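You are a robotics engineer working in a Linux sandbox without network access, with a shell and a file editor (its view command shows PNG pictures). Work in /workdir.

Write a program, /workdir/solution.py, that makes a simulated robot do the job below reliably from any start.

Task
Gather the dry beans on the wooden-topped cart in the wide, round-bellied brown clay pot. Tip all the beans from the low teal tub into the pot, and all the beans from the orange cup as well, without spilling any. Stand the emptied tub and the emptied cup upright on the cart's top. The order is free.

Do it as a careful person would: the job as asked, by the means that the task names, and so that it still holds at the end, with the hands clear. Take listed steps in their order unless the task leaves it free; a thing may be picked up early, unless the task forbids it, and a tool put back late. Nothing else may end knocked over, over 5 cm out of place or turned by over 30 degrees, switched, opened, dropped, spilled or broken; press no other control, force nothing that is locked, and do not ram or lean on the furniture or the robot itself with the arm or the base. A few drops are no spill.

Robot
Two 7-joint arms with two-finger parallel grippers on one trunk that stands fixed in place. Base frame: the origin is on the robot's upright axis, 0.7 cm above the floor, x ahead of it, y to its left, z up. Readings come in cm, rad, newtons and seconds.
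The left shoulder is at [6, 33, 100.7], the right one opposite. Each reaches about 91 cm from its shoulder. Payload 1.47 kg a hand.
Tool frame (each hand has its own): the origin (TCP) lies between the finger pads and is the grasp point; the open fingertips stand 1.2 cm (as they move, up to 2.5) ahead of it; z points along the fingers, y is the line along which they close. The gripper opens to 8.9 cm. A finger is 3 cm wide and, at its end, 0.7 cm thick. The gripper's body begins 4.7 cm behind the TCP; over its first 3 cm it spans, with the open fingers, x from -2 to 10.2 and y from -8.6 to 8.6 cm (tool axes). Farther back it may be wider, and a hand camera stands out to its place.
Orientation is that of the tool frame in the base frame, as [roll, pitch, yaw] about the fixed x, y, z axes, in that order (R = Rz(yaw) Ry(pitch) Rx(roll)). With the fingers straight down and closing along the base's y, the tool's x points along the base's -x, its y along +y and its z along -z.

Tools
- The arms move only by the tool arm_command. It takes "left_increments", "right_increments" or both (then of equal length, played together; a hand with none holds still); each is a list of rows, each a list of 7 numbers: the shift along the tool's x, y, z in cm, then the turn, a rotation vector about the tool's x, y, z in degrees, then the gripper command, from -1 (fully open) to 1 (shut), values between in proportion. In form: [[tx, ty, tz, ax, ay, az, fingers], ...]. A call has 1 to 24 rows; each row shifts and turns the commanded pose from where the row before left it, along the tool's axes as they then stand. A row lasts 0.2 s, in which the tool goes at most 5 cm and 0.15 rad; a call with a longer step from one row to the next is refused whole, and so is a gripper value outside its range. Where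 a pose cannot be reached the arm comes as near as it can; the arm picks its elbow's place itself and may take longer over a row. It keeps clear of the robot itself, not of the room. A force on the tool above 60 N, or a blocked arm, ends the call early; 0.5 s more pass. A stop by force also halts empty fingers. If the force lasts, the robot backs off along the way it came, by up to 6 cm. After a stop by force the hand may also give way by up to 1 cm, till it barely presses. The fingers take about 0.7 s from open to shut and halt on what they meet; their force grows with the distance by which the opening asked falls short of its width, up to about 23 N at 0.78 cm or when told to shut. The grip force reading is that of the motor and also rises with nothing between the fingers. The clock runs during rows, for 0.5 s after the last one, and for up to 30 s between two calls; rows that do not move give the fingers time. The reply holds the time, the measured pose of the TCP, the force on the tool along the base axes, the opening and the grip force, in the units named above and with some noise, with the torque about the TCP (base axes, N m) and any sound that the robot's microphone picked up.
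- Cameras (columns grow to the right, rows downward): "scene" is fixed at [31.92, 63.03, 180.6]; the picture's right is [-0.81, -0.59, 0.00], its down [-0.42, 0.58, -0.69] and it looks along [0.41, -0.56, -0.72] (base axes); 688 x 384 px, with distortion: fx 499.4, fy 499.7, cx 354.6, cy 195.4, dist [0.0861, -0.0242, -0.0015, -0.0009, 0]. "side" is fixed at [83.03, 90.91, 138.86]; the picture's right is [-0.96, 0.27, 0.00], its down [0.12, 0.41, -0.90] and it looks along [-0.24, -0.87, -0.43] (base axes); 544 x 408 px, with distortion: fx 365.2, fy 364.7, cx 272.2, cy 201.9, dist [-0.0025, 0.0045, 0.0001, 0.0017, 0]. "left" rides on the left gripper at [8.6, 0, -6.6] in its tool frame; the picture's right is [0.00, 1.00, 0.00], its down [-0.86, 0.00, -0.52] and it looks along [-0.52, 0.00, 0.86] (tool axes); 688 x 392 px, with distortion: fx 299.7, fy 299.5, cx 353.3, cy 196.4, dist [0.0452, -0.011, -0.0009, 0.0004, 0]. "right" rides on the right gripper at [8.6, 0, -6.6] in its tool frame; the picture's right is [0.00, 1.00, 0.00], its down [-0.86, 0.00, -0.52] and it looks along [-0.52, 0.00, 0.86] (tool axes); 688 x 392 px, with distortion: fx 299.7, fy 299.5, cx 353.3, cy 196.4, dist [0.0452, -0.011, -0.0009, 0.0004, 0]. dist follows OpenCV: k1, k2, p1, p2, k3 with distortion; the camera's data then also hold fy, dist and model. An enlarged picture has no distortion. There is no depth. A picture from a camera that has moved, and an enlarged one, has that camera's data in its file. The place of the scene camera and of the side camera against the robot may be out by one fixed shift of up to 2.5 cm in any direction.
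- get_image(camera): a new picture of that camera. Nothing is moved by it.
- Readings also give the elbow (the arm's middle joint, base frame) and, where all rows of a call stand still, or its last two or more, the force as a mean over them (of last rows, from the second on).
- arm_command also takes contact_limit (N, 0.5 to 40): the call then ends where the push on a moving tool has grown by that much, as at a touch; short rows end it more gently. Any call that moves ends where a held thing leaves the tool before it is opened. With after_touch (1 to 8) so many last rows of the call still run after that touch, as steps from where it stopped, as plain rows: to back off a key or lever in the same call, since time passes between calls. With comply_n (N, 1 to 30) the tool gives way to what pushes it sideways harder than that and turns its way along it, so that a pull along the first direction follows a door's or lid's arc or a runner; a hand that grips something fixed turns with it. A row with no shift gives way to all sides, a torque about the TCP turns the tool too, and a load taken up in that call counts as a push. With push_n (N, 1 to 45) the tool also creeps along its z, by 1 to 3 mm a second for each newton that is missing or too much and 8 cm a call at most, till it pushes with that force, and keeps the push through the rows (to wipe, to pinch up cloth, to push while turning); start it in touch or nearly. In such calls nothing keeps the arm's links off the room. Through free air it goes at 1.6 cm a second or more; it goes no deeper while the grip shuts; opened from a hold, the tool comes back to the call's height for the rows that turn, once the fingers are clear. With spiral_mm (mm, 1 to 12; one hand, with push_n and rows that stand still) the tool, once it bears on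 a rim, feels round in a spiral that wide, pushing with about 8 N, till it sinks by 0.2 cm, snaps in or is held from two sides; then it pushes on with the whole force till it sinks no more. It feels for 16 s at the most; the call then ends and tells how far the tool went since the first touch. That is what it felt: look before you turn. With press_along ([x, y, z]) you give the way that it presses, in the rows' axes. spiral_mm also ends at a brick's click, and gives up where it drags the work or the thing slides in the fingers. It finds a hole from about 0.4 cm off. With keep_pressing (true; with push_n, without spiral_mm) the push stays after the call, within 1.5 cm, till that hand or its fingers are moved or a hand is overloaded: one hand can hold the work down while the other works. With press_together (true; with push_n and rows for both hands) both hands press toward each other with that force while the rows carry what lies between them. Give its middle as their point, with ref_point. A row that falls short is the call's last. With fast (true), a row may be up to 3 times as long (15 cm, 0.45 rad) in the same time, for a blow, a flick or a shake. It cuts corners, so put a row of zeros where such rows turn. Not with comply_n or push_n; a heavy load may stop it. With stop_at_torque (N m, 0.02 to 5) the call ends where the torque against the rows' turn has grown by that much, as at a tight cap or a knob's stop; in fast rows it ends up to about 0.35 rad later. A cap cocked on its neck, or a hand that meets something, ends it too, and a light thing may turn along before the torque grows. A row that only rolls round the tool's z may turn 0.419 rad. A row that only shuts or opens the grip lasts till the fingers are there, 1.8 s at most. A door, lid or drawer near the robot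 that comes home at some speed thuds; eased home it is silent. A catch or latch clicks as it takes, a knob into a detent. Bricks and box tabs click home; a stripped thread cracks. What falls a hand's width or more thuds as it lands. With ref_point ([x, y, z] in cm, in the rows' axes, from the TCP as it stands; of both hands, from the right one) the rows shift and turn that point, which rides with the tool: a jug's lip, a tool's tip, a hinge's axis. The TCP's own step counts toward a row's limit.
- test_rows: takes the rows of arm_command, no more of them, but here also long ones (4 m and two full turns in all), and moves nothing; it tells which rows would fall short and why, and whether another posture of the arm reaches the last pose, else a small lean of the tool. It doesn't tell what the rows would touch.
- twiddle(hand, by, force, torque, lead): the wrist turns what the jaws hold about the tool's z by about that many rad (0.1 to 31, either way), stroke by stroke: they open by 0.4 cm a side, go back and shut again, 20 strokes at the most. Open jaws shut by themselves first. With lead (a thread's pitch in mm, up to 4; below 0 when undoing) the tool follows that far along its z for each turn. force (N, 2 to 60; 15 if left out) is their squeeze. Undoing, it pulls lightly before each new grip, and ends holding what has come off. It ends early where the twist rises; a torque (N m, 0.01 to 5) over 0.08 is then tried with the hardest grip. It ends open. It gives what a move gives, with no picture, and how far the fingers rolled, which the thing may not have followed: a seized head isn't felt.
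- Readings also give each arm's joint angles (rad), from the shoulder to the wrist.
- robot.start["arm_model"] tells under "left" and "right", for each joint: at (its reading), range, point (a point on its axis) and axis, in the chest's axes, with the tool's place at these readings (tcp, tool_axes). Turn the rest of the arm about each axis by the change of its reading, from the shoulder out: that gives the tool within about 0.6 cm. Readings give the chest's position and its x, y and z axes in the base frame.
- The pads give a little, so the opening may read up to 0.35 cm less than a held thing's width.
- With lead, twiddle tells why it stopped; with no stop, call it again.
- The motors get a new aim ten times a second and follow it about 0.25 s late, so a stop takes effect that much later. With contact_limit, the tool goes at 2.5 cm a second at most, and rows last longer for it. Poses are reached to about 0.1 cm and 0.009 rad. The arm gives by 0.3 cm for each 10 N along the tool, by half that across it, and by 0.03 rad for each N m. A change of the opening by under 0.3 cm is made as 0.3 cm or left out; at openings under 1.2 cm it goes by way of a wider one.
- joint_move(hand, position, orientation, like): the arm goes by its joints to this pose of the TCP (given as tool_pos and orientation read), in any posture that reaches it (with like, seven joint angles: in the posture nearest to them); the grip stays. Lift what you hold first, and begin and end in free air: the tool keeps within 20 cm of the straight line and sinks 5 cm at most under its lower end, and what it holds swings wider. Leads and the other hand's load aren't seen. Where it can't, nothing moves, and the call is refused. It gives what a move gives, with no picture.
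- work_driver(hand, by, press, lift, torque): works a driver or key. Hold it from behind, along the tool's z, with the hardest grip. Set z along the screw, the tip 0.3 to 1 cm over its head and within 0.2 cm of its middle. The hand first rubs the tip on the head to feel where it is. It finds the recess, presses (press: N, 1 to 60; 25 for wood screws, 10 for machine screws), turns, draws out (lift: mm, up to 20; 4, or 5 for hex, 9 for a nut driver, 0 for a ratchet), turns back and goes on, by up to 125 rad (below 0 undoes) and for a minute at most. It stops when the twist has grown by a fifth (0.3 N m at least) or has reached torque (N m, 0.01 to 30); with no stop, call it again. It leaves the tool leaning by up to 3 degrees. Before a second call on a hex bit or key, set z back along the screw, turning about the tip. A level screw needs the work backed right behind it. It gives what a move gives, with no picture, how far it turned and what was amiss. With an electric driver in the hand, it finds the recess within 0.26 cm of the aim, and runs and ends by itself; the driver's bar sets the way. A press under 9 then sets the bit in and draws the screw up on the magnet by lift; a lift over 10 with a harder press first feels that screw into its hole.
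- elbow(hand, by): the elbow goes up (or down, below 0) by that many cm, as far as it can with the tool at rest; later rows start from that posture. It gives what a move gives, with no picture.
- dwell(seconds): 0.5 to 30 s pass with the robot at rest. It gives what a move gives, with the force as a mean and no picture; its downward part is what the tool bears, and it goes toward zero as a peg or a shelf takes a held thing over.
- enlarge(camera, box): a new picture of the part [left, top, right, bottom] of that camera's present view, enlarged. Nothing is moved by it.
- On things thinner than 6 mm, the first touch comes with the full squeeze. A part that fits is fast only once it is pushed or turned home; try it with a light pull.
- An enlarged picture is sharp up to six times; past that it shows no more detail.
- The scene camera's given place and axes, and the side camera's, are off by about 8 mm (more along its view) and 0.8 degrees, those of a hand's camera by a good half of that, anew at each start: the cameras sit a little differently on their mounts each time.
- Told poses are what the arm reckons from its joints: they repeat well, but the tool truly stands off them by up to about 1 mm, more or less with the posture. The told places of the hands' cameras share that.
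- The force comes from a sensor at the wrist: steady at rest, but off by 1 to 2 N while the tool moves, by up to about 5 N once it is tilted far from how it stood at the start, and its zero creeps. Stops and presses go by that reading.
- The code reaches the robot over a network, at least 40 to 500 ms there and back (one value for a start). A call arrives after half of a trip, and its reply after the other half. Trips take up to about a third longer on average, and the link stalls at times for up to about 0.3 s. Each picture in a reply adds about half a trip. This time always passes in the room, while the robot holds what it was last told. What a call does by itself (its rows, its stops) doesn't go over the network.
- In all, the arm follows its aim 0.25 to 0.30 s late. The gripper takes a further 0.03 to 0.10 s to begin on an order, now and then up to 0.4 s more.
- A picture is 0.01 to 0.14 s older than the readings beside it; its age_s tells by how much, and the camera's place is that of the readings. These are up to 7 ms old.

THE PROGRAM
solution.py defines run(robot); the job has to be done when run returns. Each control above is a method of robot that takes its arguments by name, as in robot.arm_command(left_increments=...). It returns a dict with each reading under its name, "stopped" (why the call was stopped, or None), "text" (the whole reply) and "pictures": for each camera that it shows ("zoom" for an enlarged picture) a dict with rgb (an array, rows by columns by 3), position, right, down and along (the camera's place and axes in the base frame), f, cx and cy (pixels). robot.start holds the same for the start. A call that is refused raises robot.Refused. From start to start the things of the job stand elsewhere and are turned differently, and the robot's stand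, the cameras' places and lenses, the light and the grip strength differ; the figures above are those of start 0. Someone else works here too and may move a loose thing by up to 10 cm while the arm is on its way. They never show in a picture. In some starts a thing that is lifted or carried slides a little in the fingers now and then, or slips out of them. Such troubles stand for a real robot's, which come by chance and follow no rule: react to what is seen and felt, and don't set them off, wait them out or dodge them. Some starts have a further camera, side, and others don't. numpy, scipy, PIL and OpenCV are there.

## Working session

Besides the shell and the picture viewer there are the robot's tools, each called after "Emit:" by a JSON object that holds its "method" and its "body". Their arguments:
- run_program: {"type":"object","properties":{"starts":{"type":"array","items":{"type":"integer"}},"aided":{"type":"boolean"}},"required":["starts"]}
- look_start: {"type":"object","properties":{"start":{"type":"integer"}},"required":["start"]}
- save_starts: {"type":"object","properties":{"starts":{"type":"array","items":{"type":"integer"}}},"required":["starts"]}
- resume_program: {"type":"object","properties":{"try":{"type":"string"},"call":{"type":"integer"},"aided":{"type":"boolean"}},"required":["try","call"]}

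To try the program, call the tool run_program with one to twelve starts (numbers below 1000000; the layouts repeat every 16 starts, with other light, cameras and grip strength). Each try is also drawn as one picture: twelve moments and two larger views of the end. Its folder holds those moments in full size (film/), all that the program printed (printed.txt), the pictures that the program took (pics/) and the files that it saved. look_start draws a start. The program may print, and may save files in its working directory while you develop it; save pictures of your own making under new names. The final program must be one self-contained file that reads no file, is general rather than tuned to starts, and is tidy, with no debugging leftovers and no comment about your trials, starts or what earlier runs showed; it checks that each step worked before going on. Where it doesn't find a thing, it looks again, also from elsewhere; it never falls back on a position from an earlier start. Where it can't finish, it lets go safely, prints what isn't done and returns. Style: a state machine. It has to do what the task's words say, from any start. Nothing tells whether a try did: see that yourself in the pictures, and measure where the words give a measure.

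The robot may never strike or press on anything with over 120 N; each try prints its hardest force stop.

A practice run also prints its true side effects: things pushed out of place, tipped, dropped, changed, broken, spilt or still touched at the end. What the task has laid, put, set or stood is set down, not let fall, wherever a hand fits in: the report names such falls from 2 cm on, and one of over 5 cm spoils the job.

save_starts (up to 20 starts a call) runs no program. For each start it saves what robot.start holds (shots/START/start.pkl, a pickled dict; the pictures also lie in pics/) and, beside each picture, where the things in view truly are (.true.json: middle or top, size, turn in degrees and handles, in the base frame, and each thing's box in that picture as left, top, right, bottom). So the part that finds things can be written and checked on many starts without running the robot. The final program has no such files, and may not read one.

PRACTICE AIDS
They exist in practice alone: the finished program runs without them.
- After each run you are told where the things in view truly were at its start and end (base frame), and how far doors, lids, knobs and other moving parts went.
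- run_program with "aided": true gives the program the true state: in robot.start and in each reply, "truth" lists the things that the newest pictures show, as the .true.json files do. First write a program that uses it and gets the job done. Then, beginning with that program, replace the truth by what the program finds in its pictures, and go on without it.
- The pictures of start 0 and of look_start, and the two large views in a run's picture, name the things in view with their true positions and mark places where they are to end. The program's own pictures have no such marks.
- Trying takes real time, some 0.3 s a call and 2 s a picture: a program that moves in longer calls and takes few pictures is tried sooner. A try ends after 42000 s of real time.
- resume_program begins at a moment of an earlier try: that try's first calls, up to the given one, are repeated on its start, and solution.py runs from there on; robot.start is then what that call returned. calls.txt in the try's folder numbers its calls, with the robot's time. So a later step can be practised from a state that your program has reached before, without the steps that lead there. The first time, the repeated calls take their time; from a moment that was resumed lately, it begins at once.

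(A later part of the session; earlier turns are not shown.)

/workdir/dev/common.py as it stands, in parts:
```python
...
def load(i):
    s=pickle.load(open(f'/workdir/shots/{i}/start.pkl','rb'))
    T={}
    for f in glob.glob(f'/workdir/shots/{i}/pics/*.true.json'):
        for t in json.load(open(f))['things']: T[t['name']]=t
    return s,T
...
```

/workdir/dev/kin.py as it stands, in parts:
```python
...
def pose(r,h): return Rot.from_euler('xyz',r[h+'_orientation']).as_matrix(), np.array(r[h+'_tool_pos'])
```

```bash
cd /workdir/runs; for i in 24 40 1 2 3 4 5 7 9 13; do echo "== $i"; grep -v '^\.\.\.\|^None\|^stopped in' 006_start$i/printed.txt | sed -e 's/Pour(.*//' -e 's/array//g' -e 's/[][(),]//g' -e 's/  */ /g' | awk '/^(tub|cup)/{printf "\n%s %s p%s:",$1,$2,$5;next} /SETBACK/{print;next} /^(shut|up|over|tilt130|set|lost)/{printf " | %s w%s d(%.1f %.1f %.1f) t%s",$1,$4,$7,$8,$9,($10-$11)}'; echo; done | grep -v '^$'
```

```text
== 24
tub right p30.0: | shut w0.84 d(-0.1 -0.4 0.1) t1 | up w0.84 d(-0.1 -0.3 0.2) t1 | over w0.84 d(-0.1 -0.3 0.2) t1 | tilt130 w0.84 d(-0.2 -0.2 0.1) t-1 | set w0.84 d(-0.2 -0.3 0.2) t1
cup left p37.0: | shut w0.93 d(0.0 -0.1 -0.1) t0 | up w0.93 d(0.1 -0.1 -0.1) t1 | over w0.87 d(0.0 -0.1 -0.1) t1 | tilt130 w0.87 d(0.1 0.1 -0.1) t-2 | set w0.87 d(0.1 -0.1 -0.2) t0
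== 40
tub right p30.0: | shut w0.72 d(-0.1 -0.0 0.0) t1 | up w0.72 d(-0.1 -0.1 0.1) t1 | over w0.64 d(0.2 0.0 -0.1) t4 | tilt130 w0.64 d(0.4 -0.1 -0.0) t-3 | set w0.64 d(0.3 0.0 -0.1) t4
cup left p37.0: | shut w0.96 d(0.0 -0.1 -0.0) t0 | up w0.93 d(-0.1 -0.1 -0.1) t2 | over w0.67 d(-0.1 0.0 -0.6) t2 | tilt130 w0.67 d(-0.1 0.0 -0.6) t1 | set w0.67 d(-0.2 0.0 -0.5) t2
== 1
tub right p55.0: | shut w0.72 d(0.1 0.3 0.1) t0 | up w0.72 d(0.2 0.3 0.1) t0 | over w0.72 d(0.1 0.3 0.2) t1 | tilt130 w0.72 d(0.1 0.3 0.2) t0 | set w0.72 d(0.1 0.2 0.1) t1
cup right p55.0: | shut w1.04 d(0.2 0.2 0.1) t0 | up w1.04 d(0.2 0.2 0.1) t0 | over w1.04 d(0.1 0.3 0.1) t0 | tilt130 w1.04 d(0.2 0.2 0.1) t0 | set w1.04 d(0.1 0.2 0.1) t0
== 2
tub right p37.0: | shut w0.89 d(0.0 0.1 0.2) t1 | up w0.89 d(-0.1 0.0 0.4) t1 | over w0.89 d(-0.1 0.1 0.2) t1 | tilt130 w0.84 d(-0.1 -0.4 0.5) t-1 | set w0.84 d(0.0 0.1 0.2) t1
cup right p45.0: | shut w0.96 d(-0.1 0.3 0.1) t-1 | up w0.96 d(-0.0 0.4 0.1) t1 | over w0.96 d(-0.1 0.4 0.0) t1 | tilt130 w0.96 d(0.1 -0.0 -0.1) t-1 | set w0.96 d(-0.0 0.3 0.1) t1
== 3
tub right p37.0: | shut w0.7 d(0.1 -0.1 0.1) t1 | up w0.7 d(0.1 -0.2 0.0) t0 | over w0.7 d(0.0 -0.1 0.1) t1 | tilt130 w0.7 d(0.0 -0.1 -0.0) t-1 | set w0.59 d(-0.1 -0.0 -0.3) t3
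cup left p55.0: | shut w0.93 d(0.2 -0.2 -0.1) t0 | up w0.93 d(0.2 -0.3 0.0) t0 | over w0.89 d(0.4 -0.2 -0.3) t1 | tilt130 w0.89 d(0.3 -0.2 -0.3) t-1 | set w0.85 d(0.5 -0.1 -0.2) t3
== 4
tub right p55.0: | shut w0.73 d(0.1 -0.1 0.1) t0 | up w0.73 d(0.2 -0.2 0.1) t1 | over w0.73 d(0.1 -0.2 0.1) t0 | tilt130 w0.73 d(0.1 -0.3 0.1) t-1 | set w0.73 d(0.2 -0.1 0.1) t1
cup right p55.0: | shut w0.88 d(0.2 -0.2 0.0) t0 | up w0.88 d(0.1 -0.2 -0.1) t0 | over w0.88 d(0.1 -0.2 -0.1) t0 | tilt130 w0.88 d(0.2 -0.2 -0.1) t0 | set w0.88 d(0.2 -0.1 0.0) t1
== 5
tub right p45.0: | shut w0.76 d(0.1 -0.3 0.0) t1 | up w0.76 d(0.1 -0.2 0.2) t1 | over w0.68 d(-0.1 -0.2 -0.1) t1 | tilt130 w0.68 d(-0.1 -0.1 -0.2) t0 | set w0.6 d(-0.2 0.0 -0.2) t5
cup left p30.0: | shut w0.96 d(0.0 0.2 0.0) t0 | up w0.96 d(0.1 0.3 0.1) t1 | over w0.96 d(0.1 0.2 -0.1) t1 | tilt130 w0.96 d(0.1 0.1 0.1) t0 | set w0.96 d(0.1 0.2 -0.0) t1
== 7
tub right p45.0: | shut w0.76 d(0.1 -0.2 0.1) t1 | up w0.76 d(0.1 -0.2 0.1) t1 | over w0.76 d(0.1 -0.1 0.1) t1 | tilt130 w0.76 d(0.1 -0.2 0.0) t-1 | set w0.4 d(-0.1 0.1 -0.7) t3
cup right p37.0: | shut w0.97 d(-0.1 -0.1 -0.1) t0SETBACK the right arm stopped: stopped in row 3 right hand: the held thing left the tool; the commanded pose is now the measured one
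 | lost w0.0 d(0.0 -0.1 -3.0) t0
== 9
tub right p45.0: | shut w0.81 d(0.1 -0.2 0.2) t1 | up w0.81 d(0.1 -0.1 0.1) t1 | over w0.81 d(0.1 -0.1 0.1) t0 | tilt130 w0.81 d(0.2 -0.4 0.2) t0 | set w0.81 d(0.1 -0.1 0.2) t1
cup right p55.0: | shut w0.99 d(0.2 0.3 -0.1) t0 | up w0.99 d(0.2 0.3 -0.1) t0 | over w0.99 d(0.1 0.3 -0.2) t0 | tilt130 w0.99 d(0.2 0.1 -0.1) t0 | set w0.99 d(0.2 0.3 0.1) t1
== 13
tub right p55.0: | shut w0.71 d(0.3 0.3 0.0) t0 | up w0.71 d(0.3 0.2 0.0) t0 | over w0.71 d(0.3 0.2 0.0) t1 | tilt130 w0.71 d(0.2 0.3 0.0) t-1 | set w0.71 d(0.3 0.2 0.1) t1
cup right p55.0: | shut w0.99 d(0.2 0.1 -0.0) t0 | up w0.99 d(0.2 0.2 0.0) t0 | over w0.99 d(0.2 0.3 -0.0) t0 | tilt130 w0.99 d(0.2 0.3 -0.0) t-1 | set w0.99 d(0.2 0.2 0.0) t0
```

Emit:
{"method": "save_starts", "body": {"starts": [16,17,18,19,20,21,22,23,24,25,26,27,28,29,30,31,32,33,34,35]}}

```text
shots/16: start.pkl, pics/000_scene.true.json, pics/000_right.true.json, pics/000_left.true.json, pics/000_side.true.json
shots/17: start.pkl, pics/000_scene.true.json, pics/000_right.true.json, pics/000_left.true.json, pics/000_side.true.json
shots/18: start.pkl, pics/000_scene.true.json, pics/000_right.true.json, pics/000_left.true.json, pics/000_side.true.json
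shots/19: start.pkl, pics/000_scene.true.json, pics/000_right.true.json, pics/000_left.true.json, pics/000_side.true.json
shots/20: start.pkl, pics/000_scene.true.json, pics/000_right.true.json, pics/000_left.true.json, pics/000_side.true.json
shots/21: start.pkl, pics/000_scene.true.json, pics/000_right.true.json, pics/000_left.true.json, pics/000_side.true.json
shots/22: start.pkl, pics/000_scene.true.json, pics/000_right.true.json, pics/000_left.true.json, pics/000_side.true.json
shots/23: start.pkl, pics/000_scene.true.json, pics/000_right.true.json, pics/000_left.true.json, pics/000_side.true.json
shots/24: start.pkl, pics/000_scene.true.json, pics/000_right.true.json, pics/000_left.true.json, pics/000_side.true.json
shots/25: start.pkl, pics/000_scene.true.json, pics/000_right.true.json, pics/000_left.true.json, pics/000_side.true.json
shots/26: start.pkl, pics/000_scene.true.json, pics/000_right.true.json, pics/000_left.true.json, pics/000_side.true.json
shots/27: start.pkl, pics/000_scene.true.json, pics/000_right.true.json, pics/000_left.true.json, pics/000_side.true.json
shots/28: start.pkl, pics/000_scene.true.json, pics/000_right.true.json, pics/000_left.true.json, pics/000_side.true.json
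shots/29: start.pkl, pics/000_scene.true.json, pics/000_right.true.json, pics/000_left.true.json, pics/000_side.true.json
shots/30: start.pkl, pics/000_scene.true.json, pics/000_right.true.json, pics/000_left.true.json, pics/000_side.true.json
shots/31: start.pkl, pics/000_scene.true.json, pics/000_right.true.json, pics/000_left.true.json, pics/000_side.true.json
shots/32: start.pkl, pics/000_scene.true.json, pics/000_right.true.json, pics/000_left.true.json, pics/000_side.true.json
shots/33: start.pkl, pics/000_scene.true.json, pics/000_right.true.json, pics/000_left.true.json, pics/000_side.true.json
shots/34: start.pkl, pics/000_scene.true.json, pics/000_right.true.json, pics/000_left.true.json, pics/000_side.true.json
shots/35: start.pkl, pics/000_scene.true.json, pics/000_right.true.json, pics/000_left.true.json, pics/000_side.true.json
```

Emit:
{"method": "save_starts", "body": {"starts": [36,37,38,39,40,41,42,43,44,45,46,47,48,49,50,51,52,53,54,55]}}

```text
shots/36: start.pkl, pics/000_scene.true.json, pics/000_right.true.json, pics/000_left.true.json, pics/000_side.true.json
shots/37: start.pkl, pics/000_scene.true.json, pics/000_right.true.json, pics/000_left.true.json, pics/000_side.true.json
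shots/38: start.pkl, pics/000_scene.true.json, pics/000_right.true.json, pics/000_left.true.json, pics/000_side.true.json
shots/39: start.pkl, pics/000_scene.true.json, pics/000_right.true.json, pics/000_left.true.json, pics/000_side.true.json
shots/40: start.pkl, pics/000_scene.true.json, pics/000_right.true.json, pics/000_left.true.json, pics/000_side.true.json
shots/41: start.pkl, pics/000_scene.true.json, pics/000_right.true.json, pics/000_left.true.json, pics/000_side.true.json
shots/42: start.pkl, pics/000_scene.true.json, pics/000_right.true.json, pics/000_left.true.json, pics/000_side.true.json
shots/43: start.pkl, pics/000_scene.true.json, pics/000_right.true.json, pics/000_left.true.json, pics/000_side.true.json
shots/44: start.pkl, pics/000_scene.true.json, pics/000_right.true.json, pics/000_left.true.json, pics/000_side.true.json
shots/45: start.pkl, pics/000_scene.true.json, pics/000_right.true.json, pics/000_left.true.json, pics/000_side.true.json
shots/46: start.pkl, pics/000_scene.true.json, pics/000_right.true.json, pics/000_left.true.json, pics/000_side.true.json
shots/47: start.pkl, pics/000_scene.true.json, pics/000_right.true.json, pics/000_left.true.json, pics/000_side.true.json
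shots/48: start.pkl, pics/000_scene.true.json, pics/000_right.true.json, pics/000_left.true.json, pics/000_side.true.json
shots/49: start.pkl, pics/000_scene.true.json, pics/000_right.true.json, pics/000_left.true.json, pics/000_side.true.json
shots/50: start.pkl, pics/000_scene.true.json, pics/000_right.true.json, pics/000_left.true.json, pics/000_side.true.json
shots/51: start.pkl, pics/000_scene.true.json, pics/000_right.true.json, pics/000_left.true.json, pics/000_side.true.json
shots/52: start.pkl, pics/000_scene.true.json, pics/000_right.true.json, pics/000_left.true.json, pics/000_side.true.json
shots/53: start.pkl, pics/000_scene.true.json, pics/000_right.true.json, pics/000_left.true.json, pics/000_side.true.json
shots/54: start.pkl, pics/000_scene.true.json, pics/000_right.true.json, pics/000_left.true.json, pics/000_side.true.json
shots/55: start.pkl, pics/000_scene.true.json, pics/000_right.true.json, pics/000_left.true.json, pics/000_side.true.json
```

Emit:
{"method": "save_starts", "body": {"starts": [56,57,58,59,60,61,62,63,64,65,66,67,68,69,70,71,72,73,74,75]}}

```text
shots/56: start.pkl, pics/000_scene.true.json, pics/000_right.true.json, pics/000_left.true.json, pics/000_side.true.json
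shots/57: start.pkl, pics/000_scene.true.json, pics/000_right.true.json, pics/000_left.true.json, pics/000_side.true.json
shots/58: start.pkl, pics/000_scene.true.json, pics/000_right.true.json, pics/000_left.true.json, pics/000_side.true.json
shots/59: start.pkl, pics/000_scene.true.json, pics/000_right.true.json, pics/000_left.true.json, pics/000_side.true.json
shots/60: start.pkl, pics/000_scene.true.json, pics/000_right.true.json, pics/000_left.true.json, pics/000_side.true.json
shots/61: start.pkl, pics/000_scene.true.json, pics/000_right.true.json, pics/000_left.true.json, pics/000_side.true.json
shots/62: start.pkl, pics/000_scene.true.json, pics/000_right.true.json, pics/000_left.true.json, pics/000_side.true.json
shots/63: start.pkl, pics/000_scene.true.json, pics/000_right.true.json, pics/000_left.true.json, pics/000_side.true.json
shots/64: start.pkl, pics/000_scene.true.json, pics/000_right.true.json, pics/000_left.true.json, pics/000_side.true.json
shots/65: start.pkl, pics/000_scene.true.json, pics/000_right.true.json, pics/000_left.true.json, pics/000_side.true.json
shots/66: start.pkl, pics/000_scene.true.json, pics/000_right.true.json, pics/000_left.true.json, pics/000_side.true.json
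shots/67: start.pkl, pics/000_scene.true.json, pics/000_right.true.json, pics/000_left.true.json, pics/000_side.true.json
shots/68: start.pkl, pics/000_scene.true.json, pics/000_right.true.json, pics/000_left.true.json, pics/000_side.true.json
shots/69: start.pkl, pics/000_scene.true.json, pics/000_right.true.json, pics/000_left.true.json, pics/000_side.true.json
shots/70: start.pkl, pics/000_scene.true.json, pics/000_right.true.json, pics/000_left.true.json, pics/000_side.true.json
shots/71: start.pkl, pics/000_scene.true.json, pics/000_right.true.json, pics/000_left.true.json, pics/000_side.true.json
shots/72: start.pkl, pics/000_scene.true.json, pics/000_right.true.json, pics/000_left.true.json, pics/000_side.true.json
shots/73: start.pkl, pics/000_scene.true.json, pics/000_right.true.json, pics/000_left.true.json, pics/000_side.true.json
shots/74: start.pkl, pics/000_scene.true.json, pics/000_right.true.json, pics/000_left.true.json, pics/000_side.true.json
shots/75: start.pkl, pics/000_scene.true.json, pics/000_right.true.json, pics/000_left.true.json, pics/000_side.true.json
```

```bash
cd /workdir/dev && ls . ../shots | tr '\n' ' ' && cat > t6.py <<'EOF'
from common import *; from kin import pose
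np.set_printoptions(precision=2,suppress=True,linewidth=200)
for i in list(range(0,76,5)):
    s,T=load(i); p=s['pictures']['right']; R,t=pose(s,'right')
    print(i,len(s['pictures']),p['rgb'].shape,p['f'],p['cx'],p['cy'],R.T@(p['position']-t),R.T@p['along'],R.T@p['right'],p['dist'][:2],s['right_grip_width'],s['pictures']['scene']['rgb'].shape,s['pictures']['scene']['f'],s['pictures']['scene']['position'],T['bean cup']['centre'])
print([i for i in range(76) if 'side' not in load(i)[0]['pictures']])
EOF
python3 t6.py
```

```text
.: build.py common.py kin.py p0_head.py p2_plan.py p3_body.py room.py room2.py sol.py strip.py t1.py t2.py t3.py t4.py t5.py x_phys.py  ../shots: 0 1 10 11 12 13 14 15 16 17 18 19 2 20 21 22 23 24 25 26 27 28 29 3 30 31 32 33 34 35 36 37 38 39 4 40 41 42 43 44 45 46 47 48 49 5 50 51 52 53 54 55 56 57 58 59 6 60 61 62 63 64 65 66 67 68 69 7 70 71 72 73 74 75 8 9 0 4 (392, 688, 3) 299.7 353.3 196.4 [ 8.62 -0.01 -6.7 ] [-0.52  0.    0.86] [0. 1. 0.] [ 0.05 -0.01] 8.88 (384, 688, 3) 499.4 [ 31.92  63.03 180.6 ] [82.2, 18.9, 88.5]
5 4 (392, 688, 3) 299.7 353.3 196.4 [ 8.66 -0.02 -6.72] [-0.52 -0.    0.86] [-0.  1.  0.] [ 0.05 -0.01] 8.88 (384, 688, 3) 364.3 [ 75.23  61.93 177.42] [84.1, 16.7, 89.0]
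10 4 (392, 688, 3) 299.7 353.3 196.4 [ 8.62 -0.05 -6.7 ] [-0.52 -0.    0.86] [-0.  1.  0.] [ 0.05 -0.01] 8.87 (384, 688, 3) 448.1 [ 53.81  77.3  182.59] [88.2, 21.8, 90.1]
15 4 (392, 688, 3) 299.7 353.3 196.4 [ 8.61 -0.05 -6.7 ] [-0.52  0.    0.85] [ 0.  1. -0.] [ 0.05 -0.01] 8.88 (384, 688, 3) 294.7 [ 76.46 -57.31 195.9 ] [80.8, 32.5, 88.9]
20 4 (392, 688, 3) 299.7 353.3 196.4 [ 8.67 -0.06 -6.76] [-0.52  0.    0.86] [ 0.  1. -0.] [ 0.05 -0.01] 8.88 (384, 688, 3) 463.2 [141.15 -97.96 191.93] [59.7, 8.8, 88.3]
25 4 (392, 688, 3) 299.7 353.3 196.4 [ 8.63 -0.03 -6.69] [-0.52 -0.    0.86] [0. 1. 0.] [ 0.05 -0.01] 8.87 (384, 688, 3) 326.4 [128.62 -77.44 168.38] [55.8, -21.6, 88.3]
30 4 (392, 688, 3) 299.7 353.3 196.4 [ 8.62 -0.05 -6.72] [-0.52 -0.    0.86] [0. 1. 0.] [ 0.05 -0.01] 8.88 (384, 688, 3) 420.1 [ 133.71 -101.52  192.72] [35.0, -6.8, 88.2]
35 4 (392, 688, 3) 299.7 353.3 196.4 [ 8.62 -0.04 -6.69] [-0.52  0.    0.86] [-0.  1. -0.] [ 0.05 -0.01] 8.87 (384, 688, 3) 296.1 [ 80.31 -69.79 192.  ] [55.3, -2.0, 89.0]
40 4 (392, 688, 3) 299.7 353.3 196.4 [ 8.64 -0.05 -6.72] [-0.52  0.    0.86] [ 0.  1. -0.] [ 0.05 -0.01] 8.87 (384, 688, 3) 474.2 [ 61.64  80.61 185.38] [87.8, 27.5, 90.1]
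45 4 (392, 688, 3) 299.7 353.3 196.4 [ 8.61 -0.01 -6.7 ] [-0.52 -0.    0.86] [-0.  1.  0.] [ 0.05 -0.01] 8.88 (384, 688, 3) 351.7 [  71.62 -123.55  182.08] [61.6, -50.6, 88.3]
50 4 (392, 688, 3) 299.7 353.3 196.4 [ 8.59 -0.02 -6.7 ] [-0.52  0.    0.86] [-0.  1. -0.] [ 0.05 -0.01] 8.88 (384, 688, 3) 323.2 [127.44 -46.38 187.27] [40.2, 2.7, 90.2]
55 4 (392, 688, 3) 299.7 353.3 196.4 [ 8.62 -0.01 -6.69] [-0.52 -0.    0.86] [0. 1. 0.] [ 0.05 -0.01] 8.88 (384, 688, 3) 314.3 [ 97.06  49.31 196.56] [68.2, 19.1, 89.2]
60 4 (392, 688, 3) 299.7 353.3 196.4 [ 8.65 -0.02 -6.68] [-0.52 -0.    0.86] [-0.  1.  0.] [ 0.05 -0.01] 8.88 (384, 688, 3) 358.6 [ 87.46  72.46 173.4 ] [56.0, 7.2, 89.0]
65 4 (392, 688, 3) 299.7 353.3 196.4 [ 8.61 -0.06 -6.73] [-0.52 -0.    0.86] [-0.  1. -0.] [ 0.05 -0.01] 8.88 (384, 688, 3) 510.7 [ 13.44  77.35 186.12] [45.9, -1.5, 88.9]
70 4 (392, 688, 3) 299.7 353.3 196.4 [ 8.61 -0.06 -6.7 ] [-0.52 -0.    0.86] [-0.  1. -0.] [ 0.05 -0.01] 8.89 (384, 688, 3) 311.7 [ 58.65 -93.96 188.73] [41.9, -8.0, 89.5]
75 4 (392, 688, 3) 299.7 353.3 196.4 [ 8.62 -0.01 -6.7 ] [-0.52 -0.    0.86] [0. 1. 0.] [ 0.05 -0.01] 8.88 (384, 688, 3) 349.5 [134.51 -50.03 177.67] [62.3, 6.7, 88.6]
[]
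```

```bash
cd /workdir; ls; ls dev; wc -l dev/*.py; cat dev/p0_head.py
```

```text
dev
pics
runs
shots
solution.py
start0
build.py
common.py
kin.py
p0_head.py
p2_plan.py
p3_body.py
room.py
room2.py
sol.py
strip.py
t1.py
t2.py
t3.py
t4.py
t5.py
t6.py
x_phys.py
    3 dev/build.py
   40 dev/common.py
   26 dev/kin.py
  141 dev/p0_head.py
  315 dev/p2_plan.py
  108 dev/p3_body.py
   19 dev/room.py
   15 dev/room2.py
  455 dev/sol.py
    8 dev/strip.py
   14 dev/t1.py
   19 dev/t2.py
   11 dev/t3.py
   23 dev/t4.py
   15 dev/t5.py
    6 dev/t6.py
   47 dev/x_phys.py
 1265 total
"""Tips the beans from the teal tub and the orange cup into the clay pot.

Each vessel is pinched by its wall, carried level, tipped about its lip over the
pot's mouth and stood back on the cart. Lengths are in cm and angles in rad;
poses are 4x4 matrices in the base frame.
"""
import itertools
from dataclasses import dataclass, field, replace

import cv2
import numpy as np
from scipy.optimize import least_squares
from scipy.spatial.transform import Rotation

HANDS = ("left", "right")
DEG = np.pi / 180


@dataclass(frozen=True)
class Shape:
    """A round thing: its outline as (radius, height) pairs from the foot up."""
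    outline: tuple
    wall: float
    berth: float  # how far the arms and their load keep away from it

    @property
    def rim(self):
        return self.outline[-1][0]

    @property
    def height(self):
        return self.outline[-1][1]

    @property
    def radius(self):
        return max(r for r, _ in self.outline)


SHAPES = {
    "pot": Shape(((5.6, 0.0), (8.6, 3.2), (10.0, 5.8), (10.25, 9.2), (8.75, 13.0)), 0.45, 1.0),
    "tub": Shape(((4.65, 0.0), (4.88, 4.22)), 0.15, 1.5),
    "cup": Shape(((3.5, 0.0), (3.95, 7.05)), 0.3, 1.5),
    "bottle": Shape(((2.8, 0.0), (2.8, 12.5), (1.5, 15.5), (1.7, 18.0)), 0.0, 3.0),
}
VESSELS = ("tub", "cup")

# The cart's frame: origin in the middle of its top, x along it, y towards the wall.
CART_HALF = np.array([46.5, 20.5])
CART = ((-47.0, -21.5, -100.0), (47.0, 21.5, 0.0))
CART_FRONT = ((-47.0, -45.0, -100.0), (47.0, 0.0, -4.0))  # doors and drawers may stand open
WALL = ((-57.0, 30.0, -100.0), (200.0, 80.0, 200.0))
FRIDGE = ((53.0, -120.0, -100.0), (150.0, -19.0, 200.0))
TRUNK_PLATE = ((-12.0, -46.0, 0.0), (17.0, 46.0, 75.0))
TRUNK_MAST = ((-12.0, -4.0, 0.0), (0.0, 4.0, 150.0))
TRUNK_HEAD = ((-16.0, -12.0, 145.0), (10.0, 12.0, 200.0))

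# Balls that cover the arm with all joints at zero: link, place from the shoulder, radius.
ARM_BALLS = np.array([
    (1, 0, -1, -1, 6.5), (2, 0, 8.5, 0, 6.2), (2, 0, 7, 8, 6), (2, 0, 1, 14, 6),
    (3, 0, 0, 21, 5.7), (3, 5.3, -1, 29.3, 6), (4, 5.3, -8, 29.3, 6.3), (4, 0, -6.5, 35, 6.3),
    (4, -2.5, -1, 40, 6), (5, -2.5, 0, 46, 5), (5, -2.5, -4, 51, 4.5), (5, -2.5, -7.5, 57, 4),
    (5, -2.5, -6.5, 63.5, 5), (6, -2.5, -0.5, 63.5, 5.3), (6, -10.1, 0, 62, 5.3),
    (6, -9.5, 0, 68, 4.8)])
# Balls that cover the half shut gripper and its camera: place in the tool frame, radius.
HAND_BALLS = np.array(
    [(x, y, z, 0.9) for x in (-0.8, 0.8) for y in (-2.2, 2.2) for z in (1.7, -0.6)]
    + [(0, y * s, z, r) for s in (-1, 1)
       for y, z, r in ((3, -2.6, 1.6), (5.6, -4.8, 1.7), (2.2, -7.2, 3.8), (1.6, -12, 4.2))]
    + [(0, 0, -16.5, 4.4), (0, -4, -16.8, 1.8), (-4, 0, -10.2, 3), (9.2, 0, -8.2, 2.2),
       (5.8, 0, -11, 1.5)])
HAND_TIP = 2.5  # shut fingertips ahead of the TCP
FINGER_WIDTH = 3.0
FULL_OPENING = 8.9


# ---------------------------------------------------------------- poses

def shift(x, y, z):
    x, y, z = np.broadcast_arrays(x, y, z)
    pose = np.tile(np.eye(4), x.shape + (1, 1))
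    pose[..., :3, 3] = np.stack([x, y, z], -1)
    return pose


def turn(axis, angle):
    angle = np.asarray(angle, float)
    i, j = {"x": (1, 2), "y": (2, 0), "z": (0, 1)}[axis]
    pose = np.tile(np.eye(4), angle.shape + (1, 1))
    pose[..., i, i] = pose[..., j, j] = np.cos(angle)
    pose[..., j, i], pose[..., i, j] = np.sin(angle), -np.sin(angle)
    return pose


def make_pose(rotation, position):
    pose = shift(*np.moveaxis(np.asarray(position, float), -1, 0))
    pose[..., :3, :3] = rotation
    return pose


def apply(pose, points):
    """Points (n, 3) carried by one pose or by a stack of poses."""
    return points @ np.swapaxes(pose[..., :3, :3], -1, -2) + pose[..., None, :3, 3]


def turn_between(a, b):
    """The rotation vector, in base axes, that takes pose a's attitude to b's."""
    return Rotation.from_matrix(b[..., :3, :3] @ np.swapaxes(a[..., :3, :3], -1, -2)).as_rotvec()


def blend(a, b, part):
    rotation = Rotation.from_rotvec(turn_between(a, b) * part).as_matrix() @ a[..., :3, :3]
    return make_pose(rotation, a[..., :3, 3] + part * (b[..., :3, 3] - a[..., :3, 3]))


def line(a, b, step=4.0, swing=10 * DEG):
    """Poses from just after a up to b, no more than step and swing apart."""
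    far = np.linalg.norm(b[..., :3, 3] - a[..., :3, 3], axis=-1).max()
    wide = np.linalg.norm(turn_between(a, b), axis=-1).max()
    count = int(max(1, np.ceil(far / step - 1e-6), np.ceil(wide / swing - 1e-6)))
    return [blend(a, b, k / count) for k in range(1, count + 1)]


def raised(pose, by):
    return shift(0, 0, by) @ pose


def lean(pose):
    """How far the pose's z axis is from upright."""
    return np.arccos(np.clip(pose[2, 2], -1, 1))


def circle(radius, z, count):
    angle = np.arange(count) * 2 * np.pi / count
    return np.stack([radius * np.cos(angle), radius * np.sin(angle), np.full(count, z)], -1)


def box_distance(points, box):
    low, high = np.array(box)
    out = np.maximum(low - points, points - high)
    return np.linalg.norm(np.maximum(out, 0), axis=-1) + np.minimum(out.max(-1), 0)
```

```bash
cd /workdir/dev; cat p2_plan.py
```

```text
# ---------------------------------------------------------------- arms and free space

class Arm:
    """Kinematics of one arm, for many postures (n, 7) at a time."""

    def __init__(self, start, hand):
        model = start["arm_model"][hand]
        chest = make_pose(np.array(start["chest axes"]).T, start["chest position"])
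        self.hand = hand
        self.limits = np.array(model["range"])
        self.at = np.array(model["at"])
        self.points = apply(chest, np.array(model["point"]))
        axes = np.array(model["axis"]) @ chest[:3, :3].T
        self.axes = axes / np.linalg.norm(axes, axis=1, keepdims=True)
        self.cross = np.array([np.cross(np.eye(3), axis) for axis in self.axes])
        tool_axes = Rotation.from_matrix(np.array(model["tool_axes"]).T).as_matrix()
        self.tcp = chest @ make_pose(tool_axes, model["tcp"])
        self.shoulder = self.points[0]
        straight = np.linalg.inv(self.links(np.zeros((1, 7)))[0])
        self.ball_link = ARM_BALLS[:, 0].astype(int) - 1
        self.ball_place = apply(straight[self.ball_link], (self.shoulder + ARM_BALLS[:, 1:4])[:, None])
        self.sense = np.sign((straight[:, :3, :3].swapaxes(1, 2) @ self.axes[..., None]).sum((1, 2)))

    def links(self, q):
        """Each link's move from where it is at the model's readings, (n, 7, 4, 4)."""
        angle = (q - self.at)[..., None, None]
        rotation = np.eye(3) + np.sin(angle) * self.cross + (1 - np.cos(angle)) * (self.cross @ self.cross)
        moves = make_pose(rotation, self.points - (rotation @ self.points[..., None])[..., 0])
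        for k in range(1, 7):
            moves[:, k] = moves[:, k - 1] @ moves[:, k]
        return moves

    def tool(self, q):
        return self.links(q)[:, 6] @ self.tcp

    def balls(self, q):
        links = self.links(q)
        return np.concatenate([apply(links[:, self.ball_link], self.ball_place)[:, :, 0],
                               apply(links[:, 6] @ self.tcp, HAND_BALLS[:, :3])], 1)

    def reach(self, q, goal, rounds=3):
        """The least change of the joints that gets the tool to goal, and the error left."""
        for k in range(rounds + 1):
            links = self.links(q)
            tool = links[:, 6] @ self.tcp
            error = np.concatenate([(goal[..., :3, 3] - tool[:, :3, 3]) / 30, turn_between(tool, goal)], 1)
            if k == rounds:
                return q, 30 * np.linalg.norm(error, axis=1)
            axes = (links[..., :3, :3] @ self.axes[..., None])[..., 0]
            points = apply(links, self.points[:, None])[:, :, 0]
            rates = np.concatenate([np.cross(axes, tool[:, None, :3, 3] - points) / 30, axes], 2)
            change = (rates @ np.linalg.solve(rates.swapaxes(1, 2) @ rates + 1e-4 * np.eye(6),
                                              error[..., None]))[..., 0]
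            q = q + change / np.maximum(1, np.abs(change).max(1, keepdims=True) / 0.5)

    def postures(self, goals, swivel):
        """Elbow-up postures at the goal poses, the elbow swung aside by about swivel."""
        wrist = goals[:, :3, 3] - 24 * goals[:, :3, 2] - self.shoulder
        q = np.tile([0.0, 0.3, 0.0, 1.5, 0.0, 0.9, 0.0], (len(goals), 1))
        q[:, 0] = np.arctan2(wrist[:, 1], wrist[:, 0]) - swivel
        q[:, 2] = swivel
        q = q * self.sense
        first = self.tool(q)
        for part in np.linspace(0.1, 1, 10):
            q, _ = self.reach(q, blend(first, goals, part), 1)
        q, error = self.reach(q, goals, 5)
        q[:, ::2] = (q[:, ::2] + np.pi) % (2 * np.pi) - np.pi
        return q, error

    def ease(self, q):
        """Room left to the joint stops and to the stretched arm, in cm-like units."""
        stops = np.minimum(q - self.limits[:, 0], self.limits[:, 1] - q).min(1)
        return np.minimum(10 * (stops - 0.15), 8 * (q[:, 3] - 0.6))


BALL_RADII = np.concatenate([ARM_BALLS[:, 4], HAND_BALLS[:, 3]])


@dataclass
class Scene:
    """The cart's pose and the foot of each thing that stands on it."""
    cart: np.ndarray
    feet: dict = field(default_factory=dict)

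    @property
    def top(self):
        return self.cart[2, 3]

    def without(self, name):
        return Scene(self.cart, {n: foot for n, foot in self.feet.items() if n != name})

    def inset(self, points):
        """How far inside the top's edges the points are."""
        return (CART_HALF - np.abs(apply(np.linalg.inv(self.cart), points)[..., :2])).min(-1)

    def room(self, points, top_counts=True):
        """Distance from the points to the furniture and the things, less their berths."""
        local = apply(np.linalg.inv(self.cart), points)
        gaps = [box_distance(local, WALL) - 3, box_distance(local, FRIDGE) - 3]
        if top_counts:
            gaps += [box_distance(local, CART) + 2 * np.clip(local[..., 2], 0, 3) - 4,
                     box_distance(local, CART_FRONT) - 2]
        for name, foot in self.feet.items():
            shape = SHAPES[name]
            aside = np.linalg.norm(points[..., :2] - foot[:2], axis=-1) - shape.radius
            above = points[..., 2] - foot[2] - shape.height
            gap = np.hypot(np.maximum(aside, 0), np.maximum(above, 0))
            gaps.append(gap + np.minimum(np.maximum(aside, above), 0) - shape.berth)
        return np.min(gaps, 0)


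def skin(name):
    """Points on a vessel's wall, in its own frame."""
    (foot, _), (rim, height) = SHAPES[name].outline
    return np.concatenate([circle(foot + part * (rim - foot), part * height, 12) for part in (0, 0.5, 1)])


class Space:
    """Rates one arm's postures and paths by their slack: at least 0 is safe, more is better."""
    AMPLE = 4.0

    def __init__(self, arm, scene, other_balls):
        self.arm, self.scene, self.other = arm, scene, other_balls

    def slack(self, q, load=None):
        """load: points of a held vessel in the tool frame, (n, k, 3)."""
        balls = self.arm.balls(q)
        slack = np.minimum(self.arm.ease(q), (self.scene.room(balls) - BALL_RADII).min(1))
        trunk = np.min([box_distance(balls[:, 4:], box) for box in (TRUNK_PLATE, TRUNK_MAST, TRUNK_HEAD)], 0)
        slack = np.minimum(slack, (trunk - BALL_RADII[4:] - 2).min(1))
        large = BALL_RADII > 2
        own = balls[:, large]
        slack = np.minimum(slack, ball_gap(own, BALL_RADII[large], self.other[large], BALL_RADII[large]) - 4)
        slack = np.minimum(slack, ball_gap(own[:, 11:], BALL_RADII[large][11:], own[:, :5], BALL_RADII[:5]) - 2)
        if load is not None:
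            points = apply(self.arm.tool(q), load)
            slack = np.minimum(slack, self.scene.room(points, False).min(1))
            slack = np.minimum(slack, ball_gap(points[:, ::3], 0, self.other[large], BALL_RADII[large]) - 4)
        return np.minimum(slack, self.AMPLE)

    def follow(self, q, path, load=None):
        """Plays tool paths (a list of (n, 4, 4)) as the robot does: last postures, least slack."""
        q, slack = q.copy(), np.full(len(q), self.AMPLE)
        for goals in path:
            live = np.flatnonzero(slack >= 0)
            if not len(live):
                break
            new, error = self.arm.reach(q[live], np.broadcast_to(goals, (len(q), 4, 4))[live])
            pace = 12 * (0.7 - np.abs(new - q[live]).max(1))
            here = self.slack(new, None if load is None else load[live])
            slack[live] = np.where(error < 0.2, np.min([slack[live], pace, here], 0), -9)
            q[live] = new
        return q, slack

    def swing(self, a, b):
        """The least slack on the straight way by the joints from posture a to b."""
        count = int(np.abs(b - a).max() / 0.06) + 2
        return self.slack(np.linspace(a, b, count)[1:]).min()


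def ball_gap(a, a_radii, b, b_radii):
    """The least gap between two sets of balls, for each of a stack of sets."""
    square = (a * a).sum(-1)[..., None] + (b * b).sum(-1)[..., None, :] - 2 * a @ np.swapaxes(b, -1, -2)
    return (np.sqrt(np.maximum(square, 0)) - np.reshape(a_radii, (-1, 1)) - b_radii).min((-1, -2))


# ---------------------------------------------------------------- grips and pours

PINCH_DEPTH = 2.2  # the fingers' lowest corner under the rim
HOVER = 9.0  # the hand's height over its grip before it goes down
FULL_TILT = 130 * DEG
LIP_BACK = 2.0  # the lip stays this far short of the pot's middle
LIP_CLEAR = 2.5  # what the vessel and the hand keep over the pot's rim


def tool_attitude(heading, pitch):
    """Fingers pointing along heading and down by pitch, the camera on top."""
    return turn("z", heading) @ turn("y", np.pi / 2 + pitch) @ turn("z", np.pi)


def pinch(name, pitch, side):
    """The tool's pose in the vessel's frame when it pinches the wall on that side (1 is left)."""
    shape = SHAPES[name]
    sin, cos = np.sin(pitch), np.cos(pitch)
    depth = min(PINCH_DEPTH, 4.3 * sin * cos) if pitch < 45 * DEG else PINCH_DEPTH
    rear = -depth * cos / sin
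    front = min(depth * sin / cos, FINGER_WIDTH / sin + rear)
    inner = np.sqrt((shape.rim - shape.wall) ** 2 - ((front - rear) / 2) ** 2)
    corner = shift(-(front + rear) / 2, side * (shape.rim + inner) / 2, shape.height - depth)
    taper = np.arctan((shape.rim - shape.outline[0][0]) / shape.height)
    return corner @ turn("x", -side * taper) @ tool_attitude(0, pitch) @ shift(FINGER_WIDTH / 2, 0, -HAND_TIP)


def pour_path(name, grip, pot, heading, lip, veer, tilts):
    """Tool poses that tip the vessel about its lip over the pot's mouth, a list of (n, 4, 4).

    grip is the tool's pose in the vessel's frame, lip the lip's bearing in that frame,
    heading the vessel's at the outset and veer how far it turns for each rad of tilt.
    """
    shape, mouth = SHAPES[name], SHAPES["pot"]
    points = np.concatenate([apply(grip, HAND_BALLS[:, :3]), np.tile(skin(name), (len(grip), 1, 1))], 1)
    radii = np.concatenate([HAND_BALLS[:, 3], np.zeros(len(skin(name)))])
    path, heights = [], []
    for tilt in tilts:
        vessel = (turn("z", heading + lip + veer * tilt) @ shift(-LIP_BACK, 0, 0) @ turn("y", tilt)
                  @ shift(-shape.rim, 0, -shape.height) @ turn("z", -lip))
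        placed = apply(vessel, points)
        aside = np.maximum(np.linalg.norm(placed[..., :2], axis=-1) - mouth.radius, 0)
        keep = radii + LIP_CLEAR
        need = np.where(aside < keep, np.sqrt(np.maximum(keep ** 2 - aside ** 2, 0)), keep - aside)
        heights.append((need - placed[..., 2]).max(1))
        path.append(vessel @ grip)
    heights = np.array(heights)
    path = [shift(pot[0], pot[1], pot[2] + mouth.height + h) @ pose for pose, h in zip(path, heights)]
    return path, heights[np.asarray(tilts) > 50 * DEG].max(0, initial=LIP_CLEAR)


def carry_path(grip, a, b, count=None):
    """Tool poses that carry the vessel from tool pose a to b along a straight line."""
    hold = np.linalg.inv(grip)
    return [pose @ grip for pose in line(a @ hold, b @ hold, 5.0, 12 * DEG)]


def carry_height(scene):
    """The height of a carried vessel's foot."""
    return scene.top + SHAPES["pot"].height + LIP_CLEAR


@dataclass
class Pour:
    heading: float
    lip: float
    veer: float


def rate_pours(space, name, q, grip, keep):
    """Tries the ways to pour from lifted postures q with grips; gives the best as (score, index, Pour)."""
    pot = space.scene.feet["pot"]
    tool = space.arm.tool(q)
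    vessel = tool @ np.linalg.inv(grip)
    now = np.arctan2(vessel[:, 1, 0], vessel[:, 0, 0])
    outward = np.arctan2(*(pot - space.arm.shoulder)[1::-1])
    index, offset, ahead, veer = np.array(list(itertools.product(
        range(len(q)), np.arange(-90, 91, 15) * DEG, np.arange(0, 61, 20) * DEG, (0, 0.35, 0.7)))).T
    index = index.astype(int)
    side = np.sign(grip[index, 1, 3])
    heading, lip, veer = outward + offset, -side * (np.pi / 2 - ahead), side * veer * -1
    coarse, drop = pour_path(name, grip[index], pot, heading, lip, veer, np.linspace(0, FULL_TILT, 4))
    wrists = np.array([pose[:, :3, 3] - 25.5 * pose[:, :3, 2] for pose in coarse])
    span = np.linalg.norm(wrists - space.arm.shoulder, axis=-1).max(0)
    free = np.min([(space.scene.room(apply(pose, HAND_BALLS[-7:, :3])) - HAND_BALLS[-7:, 3]).min(1)
                   for pose in coarse] + [space.scene.room(wrists[:, :, None]).min((0, 2)) - 6], 0)
    swing = np.abs((heading - now[index] + np.pi) % (2 * np.pi) - np.pi)
    merit = -0.35 * (drop - LIP_CLEAR) - 0.4 * swing - 0.3 * np.abs(veer)
    guess = merit + np.minimum(free, 3) - 0.25 * np.maximum(span - 58, 0)
    fit = np.flatnonzero((span < 67) & (free > 0) & (drop < 9) & (swing < 150 * DEG))
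    order = fit[np.argsort(-(guess + np.random.default_rng(0).uniform(0, 2, len(guess)))[fit])][:keep]
    if not len(order):
        return []
    index, heading, lip, veer, merit = (v[order] for v in (index, heading, lip, veer, merit))
    tipping, _ = pour_path(name, grip[index], pot, heading, lip, veer, np.linspace(0, FULL_TILT, 12))
    load = apply(np.linalg.inv(grip[index]), skin(name))
    _, slack = space.follow(q[index], carry_path(grip[index], tool[index], tipping[0]) + tipping[1:], load)
    return [(slack[k], merit[k], index[k], Pour(heading[k], lip[k], veer[k])) for k in np.flatnonzero(slack >= 0)]


@dataclass
class Grip:
    """A way to take a vessel: tool pose in its frame, its heading, and the posture that hovers."""
    hand: str
    pose: np.ndarray
    heading: float
    hover: np.ndarray
    lifted: np.ndarray
    slack: float
    merit: float


def rate_grips(space, name, foot, keep=70):
    """The better ways for this arm to take the vessel and lift it."""
    outward = np.arctan2(*(foot - space.arm.shoulder)[1::-1])
    heading, pitch, side, swivel = np.array(list(itertools.product(
        outward + np.arange(-120, 121, 15) * DEG, np.array([30, 37, 45, 55, 65]) * DEG, (-1, 1), (-0.7, 0, 0.7)))).T
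    grip = np.array([pinch(name, p, s) for p, s in zip(pitch, side)])
    down = shift(*foot) @ turn("z", heading) @ grip
    hover, error = space.arm.postures(raised(down, HOVER), swivel)
    slack = np.where(error < 0.1, space.slack(hover), -9)
    live = np.flatnonzero(slack >= 0)
    if not len(live):
        return []
    heading, pitch, swivel, grip, down, hover, slack = (
        v[live] for v in (heading, pitch, swivel, grip, down, hover, slack))
    low, slack_down = space.follow(hover, line(raised(down, HOVER), down))
    up = raised(down, carry_height(space.scene) - foot[2])
    lifted, slack_up = space.follow(low, line(down, up))
    slack = np.min([slack, slack_down, slack_up], 0)
    merit = -3.5 * np.abs(pitch - 53 * DEG) - 0.3 * np.abs(swivel) - 0.3 * np.abs(heading - outward)
    order = [k for k in np.argsort(-(slack + merit)) if slack[k] >= 0][:keep]
    return [Grip(space.arm.hand, grip[k], heading[k], hover[k], lifted[k], slack[k], merit[k]) for k in order]


def plan_job(space, name, foot):
    """The best grip from which this arm can pour, as (score, Grip, Pour), or None."""
    grips = rate_grips(space, name, foot)
    if not grips:
        return None
    pours = rate_pours(space, name, np.array([g.lifted for g in grips]), np.array([g.pose for g in grips]), 1200)
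    return max(((worth(slack) + worth(grips[k].slack) + merit + grips[k].merit, grips[k], pour)
                for slack, merit, k, pour in pours), key=lambda plan: plan[0], default=None)


def worth(slack):
    return 2.5 * np.sqrt(max(slack, 0))
```

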